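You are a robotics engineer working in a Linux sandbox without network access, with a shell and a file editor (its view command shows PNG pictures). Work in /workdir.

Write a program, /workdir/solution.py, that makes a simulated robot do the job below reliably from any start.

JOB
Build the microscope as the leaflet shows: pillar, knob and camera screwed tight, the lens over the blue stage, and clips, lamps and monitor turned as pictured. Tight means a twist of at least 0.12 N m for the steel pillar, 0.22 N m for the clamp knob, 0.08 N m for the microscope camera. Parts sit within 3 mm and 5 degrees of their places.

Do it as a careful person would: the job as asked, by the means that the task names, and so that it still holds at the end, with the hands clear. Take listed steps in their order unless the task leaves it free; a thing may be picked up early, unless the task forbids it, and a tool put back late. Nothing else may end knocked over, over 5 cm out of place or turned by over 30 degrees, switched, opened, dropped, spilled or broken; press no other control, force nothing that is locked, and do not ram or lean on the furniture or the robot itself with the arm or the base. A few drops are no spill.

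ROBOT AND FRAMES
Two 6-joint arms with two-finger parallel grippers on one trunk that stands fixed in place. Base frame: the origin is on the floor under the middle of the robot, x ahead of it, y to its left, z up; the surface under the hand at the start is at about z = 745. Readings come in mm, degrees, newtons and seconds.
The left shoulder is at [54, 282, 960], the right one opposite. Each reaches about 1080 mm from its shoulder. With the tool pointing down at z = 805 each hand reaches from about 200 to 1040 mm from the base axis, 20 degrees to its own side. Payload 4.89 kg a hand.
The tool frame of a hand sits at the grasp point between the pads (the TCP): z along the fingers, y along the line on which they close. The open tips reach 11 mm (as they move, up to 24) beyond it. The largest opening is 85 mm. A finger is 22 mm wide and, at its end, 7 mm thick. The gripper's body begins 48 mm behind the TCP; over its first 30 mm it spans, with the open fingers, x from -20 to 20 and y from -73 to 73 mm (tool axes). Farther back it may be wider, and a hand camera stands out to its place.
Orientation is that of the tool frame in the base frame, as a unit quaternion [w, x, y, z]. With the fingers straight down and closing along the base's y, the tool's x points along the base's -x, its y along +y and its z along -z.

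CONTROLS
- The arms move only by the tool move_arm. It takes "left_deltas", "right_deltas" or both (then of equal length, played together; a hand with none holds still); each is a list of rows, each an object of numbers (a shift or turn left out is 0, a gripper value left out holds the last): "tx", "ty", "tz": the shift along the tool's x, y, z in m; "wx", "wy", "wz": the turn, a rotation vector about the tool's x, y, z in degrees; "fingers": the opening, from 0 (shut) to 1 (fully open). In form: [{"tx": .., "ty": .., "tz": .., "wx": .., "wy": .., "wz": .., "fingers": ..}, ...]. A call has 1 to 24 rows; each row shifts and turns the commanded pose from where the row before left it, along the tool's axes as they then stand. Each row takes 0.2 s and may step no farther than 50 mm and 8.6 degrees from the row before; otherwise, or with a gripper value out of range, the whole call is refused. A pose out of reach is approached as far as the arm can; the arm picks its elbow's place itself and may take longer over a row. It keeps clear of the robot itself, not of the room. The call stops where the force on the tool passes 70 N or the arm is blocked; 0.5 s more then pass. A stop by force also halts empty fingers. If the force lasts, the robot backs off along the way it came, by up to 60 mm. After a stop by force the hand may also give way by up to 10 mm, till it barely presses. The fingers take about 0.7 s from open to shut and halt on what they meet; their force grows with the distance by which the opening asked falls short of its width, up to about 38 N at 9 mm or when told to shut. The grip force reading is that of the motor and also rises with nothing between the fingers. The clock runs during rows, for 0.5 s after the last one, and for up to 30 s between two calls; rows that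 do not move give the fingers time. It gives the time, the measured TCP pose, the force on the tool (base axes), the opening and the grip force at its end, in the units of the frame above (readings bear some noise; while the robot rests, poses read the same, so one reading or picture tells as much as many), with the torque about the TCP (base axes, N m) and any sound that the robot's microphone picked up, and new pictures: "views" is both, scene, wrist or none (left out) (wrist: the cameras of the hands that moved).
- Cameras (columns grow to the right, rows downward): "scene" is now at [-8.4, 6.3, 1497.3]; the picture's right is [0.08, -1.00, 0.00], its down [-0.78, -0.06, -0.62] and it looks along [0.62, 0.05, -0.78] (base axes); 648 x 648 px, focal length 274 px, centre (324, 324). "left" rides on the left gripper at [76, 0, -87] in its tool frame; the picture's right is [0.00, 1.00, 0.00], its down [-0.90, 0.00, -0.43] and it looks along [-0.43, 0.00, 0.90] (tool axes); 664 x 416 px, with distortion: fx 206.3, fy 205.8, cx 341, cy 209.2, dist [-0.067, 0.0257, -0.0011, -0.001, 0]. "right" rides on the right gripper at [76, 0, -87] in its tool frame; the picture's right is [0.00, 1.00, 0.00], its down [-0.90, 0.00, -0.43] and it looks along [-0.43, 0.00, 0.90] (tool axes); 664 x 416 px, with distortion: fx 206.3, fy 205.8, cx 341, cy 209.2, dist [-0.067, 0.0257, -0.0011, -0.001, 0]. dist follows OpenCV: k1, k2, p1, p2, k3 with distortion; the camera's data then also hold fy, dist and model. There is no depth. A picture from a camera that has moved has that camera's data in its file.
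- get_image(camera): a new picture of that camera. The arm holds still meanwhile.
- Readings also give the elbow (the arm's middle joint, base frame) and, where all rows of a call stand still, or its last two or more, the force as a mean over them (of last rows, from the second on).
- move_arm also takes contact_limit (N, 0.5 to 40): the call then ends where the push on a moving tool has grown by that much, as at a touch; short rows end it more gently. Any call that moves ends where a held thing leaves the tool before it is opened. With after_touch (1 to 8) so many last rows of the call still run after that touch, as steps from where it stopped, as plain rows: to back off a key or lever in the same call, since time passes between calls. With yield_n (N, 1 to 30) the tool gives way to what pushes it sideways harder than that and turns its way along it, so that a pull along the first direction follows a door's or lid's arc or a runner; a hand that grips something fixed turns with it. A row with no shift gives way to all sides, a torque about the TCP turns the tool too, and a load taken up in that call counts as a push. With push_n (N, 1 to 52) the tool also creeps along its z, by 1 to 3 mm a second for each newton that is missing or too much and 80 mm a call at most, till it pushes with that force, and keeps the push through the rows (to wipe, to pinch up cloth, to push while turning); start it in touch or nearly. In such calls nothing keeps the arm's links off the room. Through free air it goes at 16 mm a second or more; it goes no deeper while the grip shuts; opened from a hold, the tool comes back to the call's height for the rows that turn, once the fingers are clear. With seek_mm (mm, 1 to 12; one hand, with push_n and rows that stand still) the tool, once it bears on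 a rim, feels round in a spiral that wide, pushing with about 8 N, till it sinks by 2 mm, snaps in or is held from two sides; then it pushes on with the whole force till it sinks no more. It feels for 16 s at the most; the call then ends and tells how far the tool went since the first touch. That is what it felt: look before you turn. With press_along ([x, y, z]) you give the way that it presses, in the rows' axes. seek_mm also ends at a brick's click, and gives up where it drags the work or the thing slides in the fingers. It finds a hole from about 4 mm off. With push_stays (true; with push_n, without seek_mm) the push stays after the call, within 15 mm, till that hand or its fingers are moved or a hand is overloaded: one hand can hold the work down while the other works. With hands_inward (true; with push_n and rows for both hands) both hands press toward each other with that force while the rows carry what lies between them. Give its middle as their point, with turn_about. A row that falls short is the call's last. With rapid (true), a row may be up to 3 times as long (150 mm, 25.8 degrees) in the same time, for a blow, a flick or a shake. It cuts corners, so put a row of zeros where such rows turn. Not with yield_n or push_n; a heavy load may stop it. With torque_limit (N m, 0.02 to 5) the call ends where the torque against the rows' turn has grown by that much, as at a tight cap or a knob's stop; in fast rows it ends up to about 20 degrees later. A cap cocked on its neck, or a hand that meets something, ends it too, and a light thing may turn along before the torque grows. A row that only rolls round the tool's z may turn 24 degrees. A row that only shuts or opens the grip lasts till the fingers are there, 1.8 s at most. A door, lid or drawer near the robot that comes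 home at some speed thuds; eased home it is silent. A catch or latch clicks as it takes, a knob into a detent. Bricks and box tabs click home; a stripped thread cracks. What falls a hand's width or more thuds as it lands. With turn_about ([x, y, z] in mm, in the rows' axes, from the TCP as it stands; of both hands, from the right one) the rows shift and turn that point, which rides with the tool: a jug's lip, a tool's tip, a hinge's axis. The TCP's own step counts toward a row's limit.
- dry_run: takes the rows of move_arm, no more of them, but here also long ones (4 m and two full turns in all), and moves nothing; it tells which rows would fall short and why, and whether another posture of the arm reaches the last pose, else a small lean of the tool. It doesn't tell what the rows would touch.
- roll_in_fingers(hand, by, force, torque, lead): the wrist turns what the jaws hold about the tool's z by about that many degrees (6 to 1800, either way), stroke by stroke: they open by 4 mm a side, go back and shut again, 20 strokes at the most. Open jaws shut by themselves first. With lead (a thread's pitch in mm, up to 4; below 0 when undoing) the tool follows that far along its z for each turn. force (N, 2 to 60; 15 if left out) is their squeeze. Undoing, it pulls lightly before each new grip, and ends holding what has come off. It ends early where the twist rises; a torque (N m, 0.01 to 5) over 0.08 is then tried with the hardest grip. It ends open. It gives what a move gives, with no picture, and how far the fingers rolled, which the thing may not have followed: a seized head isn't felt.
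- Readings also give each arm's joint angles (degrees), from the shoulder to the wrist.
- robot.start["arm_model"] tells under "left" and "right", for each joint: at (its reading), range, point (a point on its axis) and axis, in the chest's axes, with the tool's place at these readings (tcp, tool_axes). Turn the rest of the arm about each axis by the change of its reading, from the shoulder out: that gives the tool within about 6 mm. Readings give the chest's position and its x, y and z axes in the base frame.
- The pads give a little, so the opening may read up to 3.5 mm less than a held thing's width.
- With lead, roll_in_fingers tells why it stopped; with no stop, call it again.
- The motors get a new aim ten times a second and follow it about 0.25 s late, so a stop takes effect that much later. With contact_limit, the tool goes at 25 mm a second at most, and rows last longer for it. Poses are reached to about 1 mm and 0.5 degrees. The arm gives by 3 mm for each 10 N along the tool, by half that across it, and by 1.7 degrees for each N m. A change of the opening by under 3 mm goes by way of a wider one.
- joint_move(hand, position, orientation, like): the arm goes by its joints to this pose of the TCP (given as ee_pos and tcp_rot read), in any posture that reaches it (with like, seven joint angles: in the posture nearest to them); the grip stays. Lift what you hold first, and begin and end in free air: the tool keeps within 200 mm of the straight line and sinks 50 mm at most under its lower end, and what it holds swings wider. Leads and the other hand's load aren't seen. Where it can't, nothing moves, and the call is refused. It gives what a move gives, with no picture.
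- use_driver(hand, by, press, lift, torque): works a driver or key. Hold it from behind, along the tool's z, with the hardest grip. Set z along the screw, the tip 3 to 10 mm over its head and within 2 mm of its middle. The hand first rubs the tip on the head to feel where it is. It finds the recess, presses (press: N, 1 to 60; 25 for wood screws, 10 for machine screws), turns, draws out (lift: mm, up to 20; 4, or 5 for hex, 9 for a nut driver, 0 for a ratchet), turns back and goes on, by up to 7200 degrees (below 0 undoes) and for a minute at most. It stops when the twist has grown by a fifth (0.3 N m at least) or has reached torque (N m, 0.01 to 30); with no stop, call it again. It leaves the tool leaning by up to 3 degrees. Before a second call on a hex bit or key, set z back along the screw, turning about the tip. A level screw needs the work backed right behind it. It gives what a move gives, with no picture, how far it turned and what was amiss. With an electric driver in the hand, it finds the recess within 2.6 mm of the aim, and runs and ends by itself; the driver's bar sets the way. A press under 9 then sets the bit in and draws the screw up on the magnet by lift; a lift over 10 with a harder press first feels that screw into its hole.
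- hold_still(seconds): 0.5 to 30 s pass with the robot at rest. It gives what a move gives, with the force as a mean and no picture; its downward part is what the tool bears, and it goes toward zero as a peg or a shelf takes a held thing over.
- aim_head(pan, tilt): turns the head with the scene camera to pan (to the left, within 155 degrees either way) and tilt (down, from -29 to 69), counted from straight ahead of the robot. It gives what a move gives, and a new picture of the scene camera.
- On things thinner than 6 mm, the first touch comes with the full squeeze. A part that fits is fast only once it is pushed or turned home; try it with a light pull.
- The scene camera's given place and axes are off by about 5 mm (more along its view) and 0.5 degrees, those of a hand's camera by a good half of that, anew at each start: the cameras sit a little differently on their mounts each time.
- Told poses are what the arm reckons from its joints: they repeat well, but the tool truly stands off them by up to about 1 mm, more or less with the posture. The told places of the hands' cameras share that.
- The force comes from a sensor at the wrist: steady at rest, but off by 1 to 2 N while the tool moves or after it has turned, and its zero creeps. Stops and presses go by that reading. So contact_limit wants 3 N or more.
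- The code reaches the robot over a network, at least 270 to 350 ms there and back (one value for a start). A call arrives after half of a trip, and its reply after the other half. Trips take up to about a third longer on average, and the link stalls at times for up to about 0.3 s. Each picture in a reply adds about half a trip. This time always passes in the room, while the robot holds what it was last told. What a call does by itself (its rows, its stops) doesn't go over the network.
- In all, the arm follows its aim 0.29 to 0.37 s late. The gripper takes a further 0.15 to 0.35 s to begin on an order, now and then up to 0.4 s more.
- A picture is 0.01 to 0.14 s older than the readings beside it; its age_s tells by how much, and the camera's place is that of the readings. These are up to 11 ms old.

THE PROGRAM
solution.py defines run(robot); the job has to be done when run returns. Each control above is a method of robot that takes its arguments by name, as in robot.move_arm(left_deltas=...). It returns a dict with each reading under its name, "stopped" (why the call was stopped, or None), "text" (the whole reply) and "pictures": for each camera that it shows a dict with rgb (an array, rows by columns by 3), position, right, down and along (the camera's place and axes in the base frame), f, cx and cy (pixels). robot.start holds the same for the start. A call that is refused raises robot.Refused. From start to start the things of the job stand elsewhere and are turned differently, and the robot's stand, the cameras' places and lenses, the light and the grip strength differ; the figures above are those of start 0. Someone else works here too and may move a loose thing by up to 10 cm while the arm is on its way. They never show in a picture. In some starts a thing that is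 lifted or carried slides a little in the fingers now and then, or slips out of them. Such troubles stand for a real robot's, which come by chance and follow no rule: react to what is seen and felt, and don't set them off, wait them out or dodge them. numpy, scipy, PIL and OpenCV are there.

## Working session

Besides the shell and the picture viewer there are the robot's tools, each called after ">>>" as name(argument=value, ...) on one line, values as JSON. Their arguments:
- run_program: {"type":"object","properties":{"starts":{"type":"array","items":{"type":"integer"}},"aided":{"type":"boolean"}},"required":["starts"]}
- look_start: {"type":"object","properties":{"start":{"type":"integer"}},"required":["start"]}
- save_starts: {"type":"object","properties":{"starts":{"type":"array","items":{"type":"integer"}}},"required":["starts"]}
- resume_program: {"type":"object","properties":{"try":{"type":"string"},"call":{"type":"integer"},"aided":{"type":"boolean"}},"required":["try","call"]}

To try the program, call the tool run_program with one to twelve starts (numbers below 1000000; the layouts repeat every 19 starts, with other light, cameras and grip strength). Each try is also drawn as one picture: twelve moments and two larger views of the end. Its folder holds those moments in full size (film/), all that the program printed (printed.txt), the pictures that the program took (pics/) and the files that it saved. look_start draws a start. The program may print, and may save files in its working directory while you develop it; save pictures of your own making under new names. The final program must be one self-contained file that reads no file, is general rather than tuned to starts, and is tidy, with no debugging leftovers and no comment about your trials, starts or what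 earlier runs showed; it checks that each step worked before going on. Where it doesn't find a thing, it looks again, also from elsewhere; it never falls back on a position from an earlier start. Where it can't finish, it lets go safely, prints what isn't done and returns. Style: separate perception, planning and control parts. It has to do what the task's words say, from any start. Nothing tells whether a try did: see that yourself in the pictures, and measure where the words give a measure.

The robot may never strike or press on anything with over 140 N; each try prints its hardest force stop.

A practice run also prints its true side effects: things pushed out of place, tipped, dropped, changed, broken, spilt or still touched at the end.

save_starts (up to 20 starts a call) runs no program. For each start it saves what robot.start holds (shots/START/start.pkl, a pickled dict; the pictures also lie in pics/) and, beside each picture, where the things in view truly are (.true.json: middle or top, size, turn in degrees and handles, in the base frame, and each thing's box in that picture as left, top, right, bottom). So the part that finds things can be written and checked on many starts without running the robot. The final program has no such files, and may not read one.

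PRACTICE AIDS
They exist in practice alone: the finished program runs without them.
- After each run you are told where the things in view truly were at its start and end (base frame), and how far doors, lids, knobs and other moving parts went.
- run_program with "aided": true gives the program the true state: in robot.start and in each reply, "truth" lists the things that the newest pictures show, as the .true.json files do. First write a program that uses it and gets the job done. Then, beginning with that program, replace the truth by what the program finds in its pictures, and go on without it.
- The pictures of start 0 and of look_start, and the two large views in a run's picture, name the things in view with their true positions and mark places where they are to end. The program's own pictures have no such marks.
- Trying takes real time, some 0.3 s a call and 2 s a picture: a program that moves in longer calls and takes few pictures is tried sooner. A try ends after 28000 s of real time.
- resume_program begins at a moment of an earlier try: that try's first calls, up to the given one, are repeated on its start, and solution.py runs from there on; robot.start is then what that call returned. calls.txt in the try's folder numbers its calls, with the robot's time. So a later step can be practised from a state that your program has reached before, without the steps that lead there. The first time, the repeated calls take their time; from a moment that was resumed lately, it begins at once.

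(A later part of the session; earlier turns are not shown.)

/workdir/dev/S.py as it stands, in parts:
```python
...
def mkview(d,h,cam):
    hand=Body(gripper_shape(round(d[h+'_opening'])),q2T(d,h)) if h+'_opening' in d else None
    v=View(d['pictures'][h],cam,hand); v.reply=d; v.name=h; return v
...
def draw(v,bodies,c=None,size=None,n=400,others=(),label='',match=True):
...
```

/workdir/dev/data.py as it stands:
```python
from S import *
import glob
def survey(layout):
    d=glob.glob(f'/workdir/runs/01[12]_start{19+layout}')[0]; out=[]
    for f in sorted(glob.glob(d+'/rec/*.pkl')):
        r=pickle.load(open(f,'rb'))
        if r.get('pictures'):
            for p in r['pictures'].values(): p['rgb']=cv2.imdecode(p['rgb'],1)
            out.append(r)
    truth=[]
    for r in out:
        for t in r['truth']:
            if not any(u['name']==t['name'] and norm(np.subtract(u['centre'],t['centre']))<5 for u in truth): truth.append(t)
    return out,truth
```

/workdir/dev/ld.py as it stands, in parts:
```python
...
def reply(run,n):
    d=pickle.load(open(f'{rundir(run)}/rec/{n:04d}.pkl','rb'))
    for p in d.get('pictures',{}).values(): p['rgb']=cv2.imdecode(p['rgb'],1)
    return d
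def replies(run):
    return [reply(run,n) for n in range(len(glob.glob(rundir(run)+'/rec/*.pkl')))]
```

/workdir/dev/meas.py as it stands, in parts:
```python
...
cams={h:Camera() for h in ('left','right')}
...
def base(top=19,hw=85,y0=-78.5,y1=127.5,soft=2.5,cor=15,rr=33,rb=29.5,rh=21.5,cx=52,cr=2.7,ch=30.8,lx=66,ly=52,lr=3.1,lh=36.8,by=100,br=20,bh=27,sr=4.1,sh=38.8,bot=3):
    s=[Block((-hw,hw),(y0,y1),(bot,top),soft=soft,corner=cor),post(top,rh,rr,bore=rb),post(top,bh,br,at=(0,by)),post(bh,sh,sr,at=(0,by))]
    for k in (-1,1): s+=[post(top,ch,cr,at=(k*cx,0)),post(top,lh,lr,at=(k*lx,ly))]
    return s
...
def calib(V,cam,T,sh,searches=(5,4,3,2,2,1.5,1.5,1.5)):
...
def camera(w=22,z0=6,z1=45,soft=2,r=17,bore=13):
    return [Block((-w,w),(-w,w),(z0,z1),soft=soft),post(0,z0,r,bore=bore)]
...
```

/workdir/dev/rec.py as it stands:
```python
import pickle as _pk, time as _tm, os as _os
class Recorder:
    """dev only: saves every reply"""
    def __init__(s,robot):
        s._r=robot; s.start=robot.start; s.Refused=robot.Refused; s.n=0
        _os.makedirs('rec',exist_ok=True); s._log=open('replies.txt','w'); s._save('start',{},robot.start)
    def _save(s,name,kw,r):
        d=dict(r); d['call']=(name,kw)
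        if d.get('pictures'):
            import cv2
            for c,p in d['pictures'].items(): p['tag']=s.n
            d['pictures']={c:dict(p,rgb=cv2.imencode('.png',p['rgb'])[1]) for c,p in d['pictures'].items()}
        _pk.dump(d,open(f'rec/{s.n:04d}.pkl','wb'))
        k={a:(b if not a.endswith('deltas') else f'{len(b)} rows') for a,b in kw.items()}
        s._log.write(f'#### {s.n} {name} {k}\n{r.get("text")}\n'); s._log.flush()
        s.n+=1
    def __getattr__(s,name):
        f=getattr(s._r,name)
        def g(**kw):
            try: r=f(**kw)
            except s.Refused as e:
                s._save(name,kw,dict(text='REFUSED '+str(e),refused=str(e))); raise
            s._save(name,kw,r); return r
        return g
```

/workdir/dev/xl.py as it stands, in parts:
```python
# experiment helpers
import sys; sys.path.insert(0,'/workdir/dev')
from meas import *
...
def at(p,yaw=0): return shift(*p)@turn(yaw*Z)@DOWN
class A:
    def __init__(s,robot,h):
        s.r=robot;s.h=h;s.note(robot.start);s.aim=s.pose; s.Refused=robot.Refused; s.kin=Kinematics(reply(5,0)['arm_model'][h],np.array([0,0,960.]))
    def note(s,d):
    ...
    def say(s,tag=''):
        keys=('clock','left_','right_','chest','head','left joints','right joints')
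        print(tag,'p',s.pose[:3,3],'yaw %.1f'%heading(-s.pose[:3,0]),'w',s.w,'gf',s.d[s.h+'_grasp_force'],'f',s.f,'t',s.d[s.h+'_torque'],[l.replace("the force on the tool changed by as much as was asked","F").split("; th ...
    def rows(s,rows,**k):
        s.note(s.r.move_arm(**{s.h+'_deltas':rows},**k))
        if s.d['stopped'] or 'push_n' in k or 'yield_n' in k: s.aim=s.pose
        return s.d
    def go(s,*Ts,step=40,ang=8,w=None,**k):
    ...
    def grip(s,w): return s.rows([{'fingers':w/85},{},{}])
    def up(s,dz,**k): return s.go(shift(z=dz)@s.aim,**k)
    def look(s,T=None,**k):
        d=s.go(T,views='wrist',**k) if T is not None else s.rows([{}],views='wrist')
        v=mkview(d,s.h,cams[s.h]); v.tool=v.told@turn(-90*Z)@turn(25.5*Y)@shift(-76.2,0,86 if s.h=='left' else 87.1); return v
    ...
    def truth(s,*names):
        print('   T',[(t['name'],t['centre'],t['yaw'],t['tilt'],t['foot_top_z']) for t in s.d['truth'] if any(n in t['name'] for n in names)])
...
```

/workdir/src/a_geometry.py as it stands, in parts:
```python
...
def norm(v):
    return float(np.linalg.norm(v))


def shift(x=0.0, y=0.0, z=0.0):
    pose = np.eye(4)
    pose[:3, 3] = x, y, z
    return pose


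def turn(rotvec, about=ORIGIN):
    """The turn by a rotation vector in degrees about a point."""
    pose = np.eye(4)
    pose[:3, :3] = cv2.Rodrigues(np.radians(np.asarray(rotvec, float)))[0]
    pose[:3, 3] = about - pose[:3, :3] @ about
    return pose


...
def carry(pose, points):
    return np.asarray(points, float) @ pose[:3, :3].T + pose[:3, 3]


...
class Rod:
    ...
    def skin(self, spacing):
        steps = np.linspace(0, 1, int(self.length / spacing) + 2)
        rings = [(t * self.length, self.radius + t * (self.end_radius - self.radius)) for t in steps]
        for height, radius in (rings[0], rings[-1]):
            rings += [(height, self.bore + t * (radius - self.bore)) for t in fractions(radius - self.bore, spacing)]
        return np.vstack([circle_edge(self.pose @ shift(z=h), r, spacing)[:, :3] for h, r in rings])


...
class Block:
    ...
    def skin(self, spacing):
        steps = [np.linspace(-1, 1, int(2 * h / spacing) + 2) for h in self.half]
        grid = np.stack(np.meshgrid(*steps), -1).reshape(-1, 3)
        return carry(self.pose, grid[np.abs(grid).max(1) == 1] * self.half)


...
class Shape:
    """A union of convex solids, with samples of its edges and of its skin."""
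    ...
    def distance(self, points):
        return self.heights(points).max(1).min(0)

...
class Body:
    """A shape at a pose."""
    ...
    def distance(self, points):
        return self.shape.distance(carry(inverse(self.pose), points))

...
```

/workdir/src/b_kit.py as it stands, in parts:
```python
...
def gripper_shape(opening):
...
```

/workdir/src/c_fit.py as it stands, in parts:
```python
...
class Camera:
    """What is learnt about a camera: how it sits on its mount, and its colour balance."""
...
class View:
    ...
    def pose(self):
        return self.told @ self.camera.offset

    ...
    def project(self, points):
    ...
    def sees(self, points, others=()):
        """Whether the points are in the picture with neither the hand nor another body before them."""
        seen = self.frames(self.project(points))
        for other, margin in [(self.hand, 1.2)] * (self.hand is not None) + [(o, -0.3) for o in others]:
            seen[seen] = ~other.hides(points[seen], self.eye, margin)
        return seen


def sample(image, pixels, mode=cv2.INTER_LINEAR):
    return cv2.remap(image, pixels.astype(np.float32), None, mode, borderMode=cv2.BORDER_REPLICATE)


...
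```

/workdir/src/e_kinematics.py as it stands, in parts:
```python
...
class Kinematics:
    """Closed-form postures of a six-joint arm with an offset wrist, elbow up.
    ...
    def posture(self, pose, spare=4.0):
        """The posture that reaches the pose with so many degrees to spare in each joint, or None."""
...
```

View /tmp/a.png

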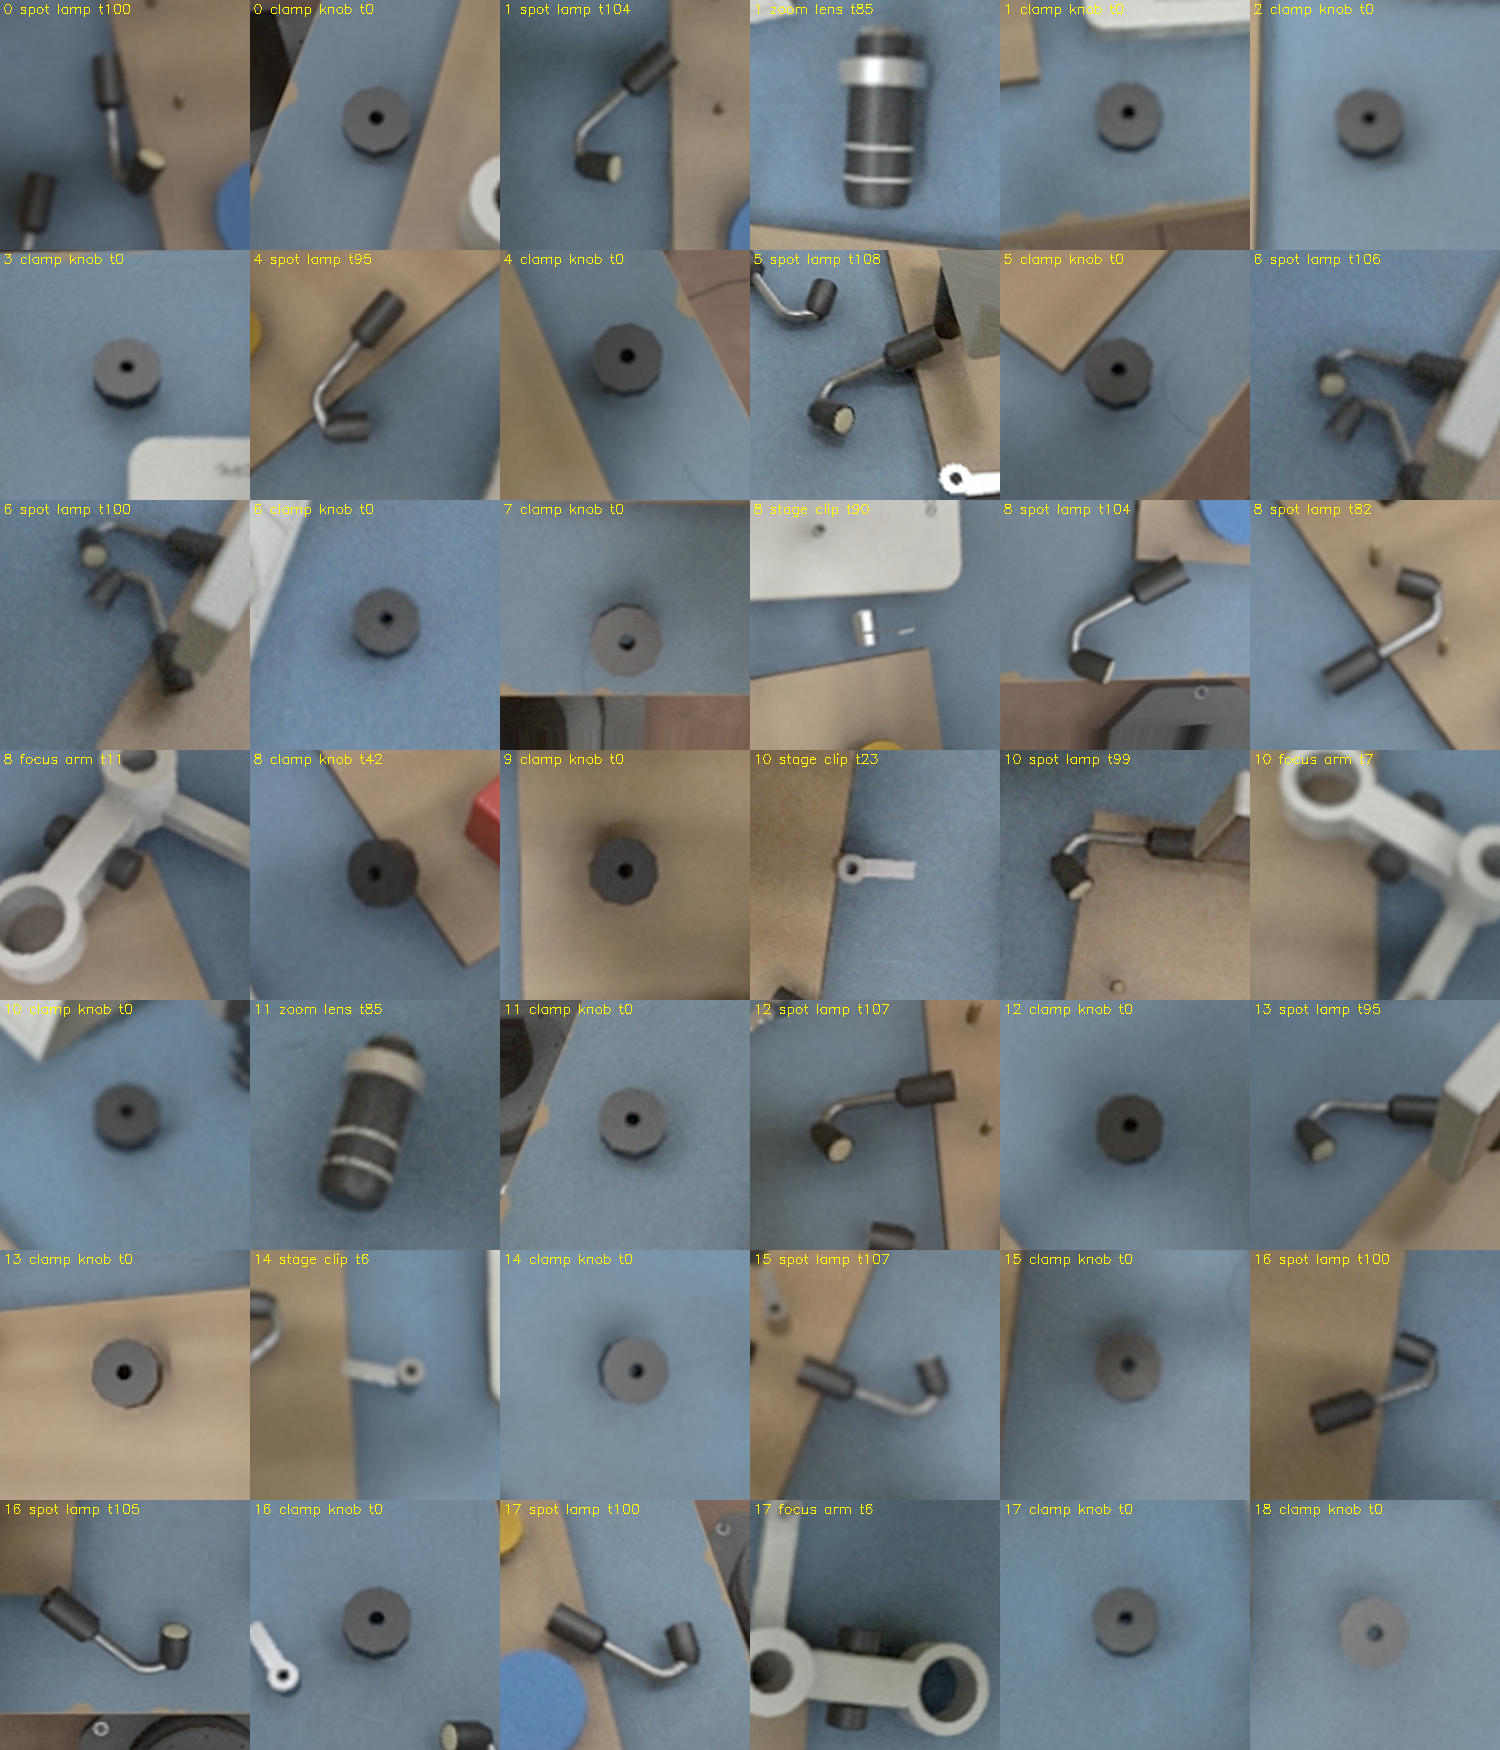

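```bash
cd /workdir && grep -h -o "stopped in row.*" runs/00[6-9]*/replies.txt | cut -c1-330 | sed 's/row [0-9]*/row N/' | sort | uniq -c | sort -rn | head -8; cat > solution.py <<'EOF'
import sys; sys.path.insert(0,'/workdir/dev')
from xl import *
def run(robot):
    robot=Recorder(robot); L=A(robot,'left'); R=A(robot,'right')
    def e(H): return ' '.join('%.1f'%x for x in np.r_[H.pose[:3,3]-H.aim[:3,3]])+' |'
    R.grip(85); R.up(60); R.go(at([500,-250,1000]))
    s='still '
    for i in range(5): R.rows([{}]); s+=e(R)
    print(s); s='tiny '
    for i in range(8): R.up(-0.5); s+=e(R)
    print(s); s='5mm '
    for i in range(8): R.up(-5); s+=e(R)
    print(s); s='15mm slow '
    for i in range(5): R.up(-15,step=1,contact_limit=5); s+=e(R)
    print(s); s='big+still '
    for i in range(5):
        R.go(at([500+60*(i%2),-250-50*i,950])); s+=e(R); R.rows([{}]); s+=e(R)+'|'
    print(s)
    # push the ring sideways
    R.go(at([500,-250,1000]),w=0); p=carry(BR,[-45,0,129+24]); R.go(at([p[0],p[1],1000],95)); R.go(at(p,95),contact_limit=5); R.say('beside')
    R.go(at(carry(BR,[-34,0,153]),95),step=1,contact_limit=3); R.say('near')
    for i in range(7):
        R.go(shift(*BR[:3,0]*0.7)@R.aim); R.say('push'); 
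    R.look(); R.truth('arm','lens','base')
    R.go(shift(*BR[:3,0]*-10)@R.aim); R.up(100,views='wrist'); R.truth('arm','lens','base')
EOF
python3 - <<'EOF'
import sys; sys.path.insert(0,'/workdir/dev')
from xl import *
k=Kinematics(reply(5,0)['arm_model']['left'],np.array([0,0,960.])); print(vars(k)); print(k.posture(at([450,450,1040])))
g=Body(gripper_shape(0),at(carry(BR,[-34,0,153]),95)); print(Body(Shape(camera()),BR@shift(z=166)@turn(45*Z)).distance(g.skin()).min(),Body(Shape(camera()),BR@shift(z=166)).distance(g.skin()).min())
EOF
```

```text
     11 stopped in row N (left hand): the force on the tool changed by as much as was asked; the commanded pose now lies on the row's line, as far along as the tool got
     10 stopped in row N (right hand): the force on the tool changed by as much as was asked; the commanded pose now lies on the row's line, as far along as the tool got
      1 stopped in row N (right hand): the torque grew by the amount asked; the commanded pose is now the measured one
      1 stopped in row N (right hand): it sank and bears again, or is held from two sides; the commanded pose is now the measured one
{'limits': array([[-170.,  170.],
       [ -95.,  112.],
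       [   2.,  164.],
       [ -66.,  273.],
       [-170.,  170.],
       [-175.,  175.]]), 'foot': array([ 60., 420., 960.]), 'upper': 425.01058094352805, 'fore': 392.0476009098735, 'aside': np.float64(-133.97234), 'wrist': np.float64(99.98486000000001), 'hand': np.float64(242.07092000000003)}
Posture(joints=array([ 24.43, -15.66, 118.51, 102.85,  90.  , -24.43]), links=[(array([ -44.46,  372.55, 1369.23]), array([ 303.56,  530.63, 1282.07]), 48), (array([ 293.22,  553.39, 1282.07]), array([ 358.97,  408.65, 1282.07]), 50), (array([ 336.2 ,  398.31, 1282.07]), array([ 450.  ,  450.  , 1282.07]), 48), (array([ 450.  ,  450.  , 1302.07]), array([ 450.  ,  450.  , 1182.07]), 44)])
-9.265477 -6.8999996
```

```bash
cd /workdir && python3 - <<'EOF'
s=open('solution.py').read()
i=s.index("    # push the ring")
s=s[:i]+'''    R.go(at([500,-250,1000]),w=0); p=carry(BR,[0,0,136+24.4]); R.go(at([p[0],p[1],1000],95)); R.go(at(p,95),contact_limit=5); R.say('inside')
    R.go(at(carry(BR,[8,0,160.4]),95),step=1,contact_limit=3); R.say('near'); R.look(); R.truth('arm','knob','base')
    R.go(shift(*BR[:3,0]*2)@R.aim); R.say('push'); 
    R.go(shift(*BR[:3,0]*-4)@R.aim); R.up(100,views='wrist'); R.truth('arm','knob','base','pillar')
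'''
open('solution.py','w').write(s)
EOF
```

```text
(no output)
```

>>> resume_program(try="009_start0", call=121, aided=true)

```text
start 0: the program ran to its end; ended at 706 s after 47 calls; force stops 0; side effects: none; picture: runs/013_start0/film.png
truly, at the start (base frame, mm): microscope base middle [422.0, 20.0, 764.0], turned 95.0 degrees; stage plate middle [370.0, 370.0, 766.0], turned -90.0 degrees; stage clip middle [394.0, 164.0, 754.0], turned -58.0 degrees; spot lamp middle [375.0, 480.0, 753.0], turned -110.0 degrees; stage clip middle [531.0, 511.0, 754.0], turned 78.0 degrees; spot lamp middle [434.0, 430.0, 762.0], turned -109.0 degrees; spacer sleeve middle [749.0, -257.0, 790.0], turned 70.0 degrees; focus arm middle [432.0, -298.0, 775.0], turned 33.0 degrees; brass washer middle [370.0, 265.0, 764.0], turned -90.0 degrees; zoom lens middle [601.0, 50.0, 791.0], turned 62.0 degrees; small monitor middle [572.0, 325.0, 814.0], turned -90.0 degrees; steel pillar middle [560.0, -140.0, 828.0], turned -90.0 degrees; clamp knob middle [306.0, -240.0, 754.0], turned 84.0 degrees; microscope camera middle [647.0, -199.0, 767.0], turned 100.0 degrees; parts board middle [462.0, -225.0, 756.0], turned -90.0 degrees; microscope leaflet middle [769.0, 50.0, 878.0], turned -90.0 degrees
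truly, at the end (base frame, mm): microscope base middle [422.0, 20.0, 764.0], turned 95.0 degrees; stage plate middle [446.0, 21.0, 767.0], turned -175.0 degrees; stage clip middle [442.0, 59.0, 773.0], turned -86.0 degrees; spot lamp middle [375.0, 480.0, 753.0], turned -110.0 degrees; stage clip middle [531.0, 511.0, 754.0], turned 78.0 degrees; spot lamp middle [434.0, 430.0, 762.0], turned -109.0 degrees; spacer sleeve middle [346.0, 13.0, 817.0], turned 1.0 degrees; focus arm middle [394.0, 49.0, 882.0], turned 96.0 degrees; brass washer middle [346.0, 13.0, 903.0], turned -92.0 degrees; zoom lens middle [601.0, 50.0, 791.0], turned 62.0 degrees; small monitor middle [572.0, 325.0, 814.0], turned -90.0 degrees; clamp knob middle [346.0, 13.0, 914.0], turned 148.0 degrees; microscope camera middle [647.0, -199.0, 767.0], turned 100.0 degrees; peg board middle [463.0, 315.0, 759.0], turned -90.0 degrees; parts board middle [463.0, -225.0, 756.0], turned -90.0 degrees; microscope leaflet middle [769.0, 50.0, 878.0], turned -90.0 degrees
still 0.0 0.0 0.1 |0.0 0.0 0.0 |0.0 0.0 0.0 |0.0 0.0 0.0 |0.0 0.0 0.0 |
tiny 0.0 0.0 0.5 |0.1 -0.3 0.2 |0.1 -0.3 0.7 |-0.1 -0.2 0.0 |-0.1 -0.2 0.5 |0.0 -0.4 0.2 |-0.1 -0.4 0.7 |0.2 -0.2 0.2 |
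5mm 0.1 -0.1 0.0 |-0.3 -0.1 0.3 |0.1 -0.1 -0.2 |0.1 -0.4 -0.1 |0.2 -0.1 -0.2 |0.0 -0.3 0.0 |0.1 -0.2 0.1 |0.1 -0.2 -0.4 |
15mm slow 0.0 0.0 0.1 |-0.1 -0.3 -0.2 |-0.6 -0.4 -0.1 |-0.3 -0.3 0.1 |-0.1 -0.4 0.0 |
big+still -0.6 -0.4 0.1 |-0.6 -0.4 0.6 ||-0.2 -0.5 -0.1 |-0.4 -0.3 0.0 ||-0.3 0.7 -0.1 |-0.1 0.0 0.2 ||-0.2 -0.6 -0.3 |-0.2 -0.1 -0.2 ||0.1 0.3 0.2 |-0.6 0.2 0.0 ||
inside p [446.1  22.5 906.4] yaw 94.9 w 0.0 gf 27.8 f [0.3 0.2 0. ] t [-0.04, 0.04, 0.01] []
near p [445.3  29.5 906. ] yaw 94.9 w 0.0 gf 28.4 f [-0.2 -2.6 -0.1] t [0.02, -0.03, -0.02] []
   T [('microscope base', [422.0, 20.0, 764.0], 95.0, 0, [745.0, 784.0]), ('focus arm', [395.0, 48.0, 882.0], 95.0, 0, [862.0, 902.0]), ('clamp knob', [346.0, 13.0, 914.0], 148.0, 0, [905.0, 924.0])]
push p [444.9  31.4 906. ] yaw 94.9 w 0.0 gf 27.6 f [-1.  -2.8 -0.3] t [0.03, -0.01, 0.0] []
   T [('microscope base', [422.0, 20.0, 764.0], 95.0, 0, [745.0, 784.0]), ('focus arm', [394.0, 49.0, 882.0], 96.0, 0, [862.0, 902.0]), ('clamp knob', [346.0, 13.0, 914.0], 148.0, 0, [905.0, 924.0])]
```

```bash
cd /workdir && cat > /tmp/o.py <<'EOF'
import sys; sys.path.insert(0,'/workdir/dev')
from data import *
from meas import calib, base
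ims=[]
for s in (0,9):
    R,T=survey(s); C={h:Camera() for h in ('left','right')}; V=[mkview(r,h,C[h]) for r in R[2:] for h in r['pictures']]
    b=[t for t in T if 'base' in t['name']][0]; B=shift(*b['centre'][:2],745)@turn(b['yaw']*Z)@shift(y=-24.3)
    for h in C: calib([v for v in V if v.name==h][-4:],C[h],B,Shape(base()),(8,6,5,4,3,2,2,1.5,1.5))
    t=[t for t in T if 'peg board' in t['name']][0]; P=shift(*t['centre'][:2],745)@turn(t['yaw']*Z)
    for z in (10,27):
        u=np.arange(-150,150,0.5); G=carry(P,np.stack([*np.meshgrid(u[40:-40],-u),np.full((600,520),z)],-1))
        W=[v for v in V if v.name=='left']; acc=np.zeros((600,520,3));n=np.zeros((600,520,1))
        for v in W:
            m=cv2.resize(v.sees(G[::10,::10].reshape(-1,3)).reshape(60,52).astype(np.float32),(520,600))[...,None]>0.99
            w=m/np.linalg.norm(G-v.eye,axis=2,keepdims=True)**4; acc+=sample(v.rgb,v.project(G))*w; n+=w
        im=gam(acc/(n+1e-20))[:,:,::-1].copy()
        for x in range(-100,101,50):
            for y in range(-100,101,50): cv2.circle(im,(int(2*(x+130)),int(2*(150-y))),1,(0,255,255),-1)
        if s==0 or z==27: ims.append(im)
    if s==0:
        ims2=[draw(v,[],[790,-150,850],380,520) for v in V if v.name=='right'][1:2]+[draw(v,[],[790,250,850],380,520) for v in V if v.name=='left'][1:2]+[draw(V[5],[],[370,310,760],160,520)]
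cv2.imwrite('/tmp/a.png',mosaic(ims+ims2,3))
EOF
python3 /tmp/o.py
```

```text
base [447.07  21.87 744.4 ] [-0.42  0.12 57.3 ] cam [ 0.17 -0.39 -1.86] [0.04 0.28 0.01] 0.7278841134081006
base [447.4   22.77 733.33] [-0.49 -0.12 57.3 ] cam [-0.73 -4.29  7.79] [-0.16 -0.13  0.06] 0.7547400177822303
base [532.22   7.73 744.67] [ 0.06 -0.19 57.3 ] cam [-0.13 -2.64 -3.03] [ 0.52  0.07 -0.45] 0.7337537830639692
base [532.07   7.04 747.1 ] [ 0.08 -0.11 57.3 ] cam [-0.74  0.74 -7.27] [-0.   -0.16 -0.03] 0.7176434338692319
```

View /tmp/a.png

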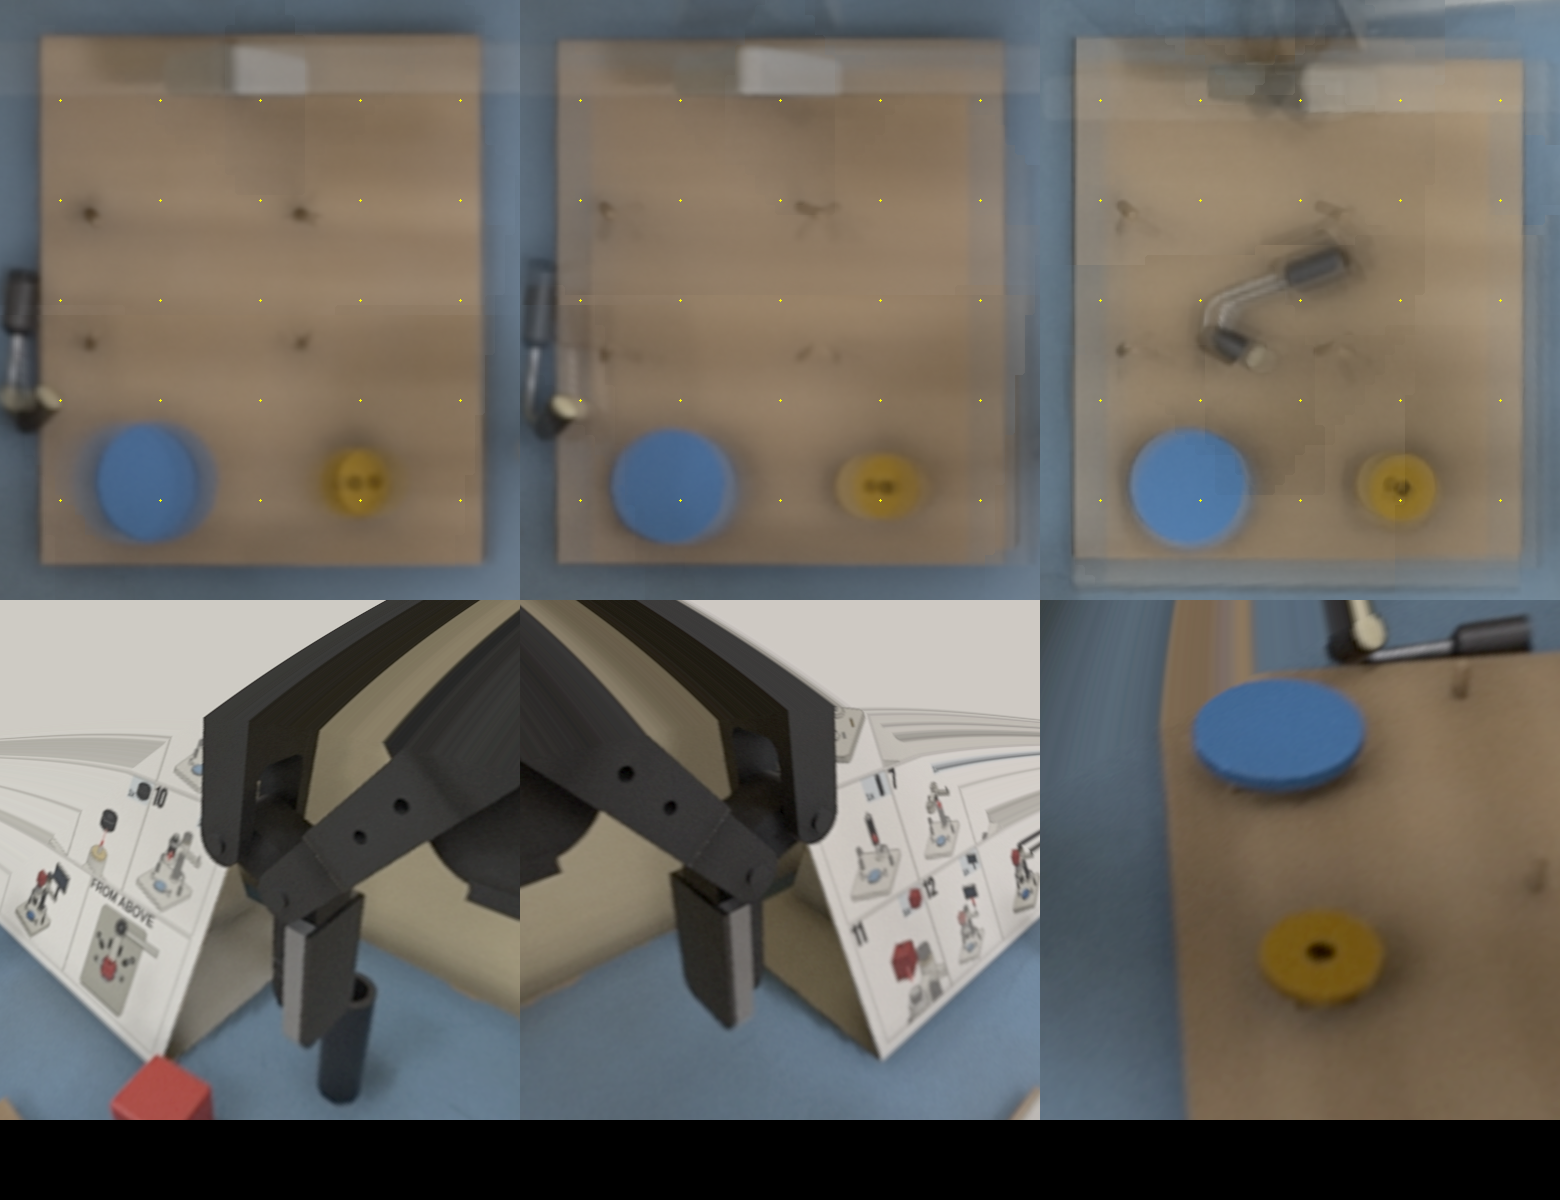

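```bash
cd /workdir && cat > /tmp/o.py <<'EOF'
import sys; sys.path.insert(0,'/workdir/dev')
from meas import *
V=[mkview(r,h,cams[h]) for run in (8,9) for r in replies(run) for h in r.get('pictures',{}) if h=='left' and 'left_opening' in r]
ims=[]
for c in ([370,370,760],[370,265,760],[572,325,760]):
    c=np.array(c,float); W=sorted([v for v in V if v.sees(c[None]).all()],key=lambda v:norm(v.eye-c))
    ims+=[draw(v,[],c,110,300) for v in W[:4]]
cv2.imwrite('/tmp/a.png',mosaic(ims,4))
EOF
python3 /tmp/o.py
```

```text
(no output)
```

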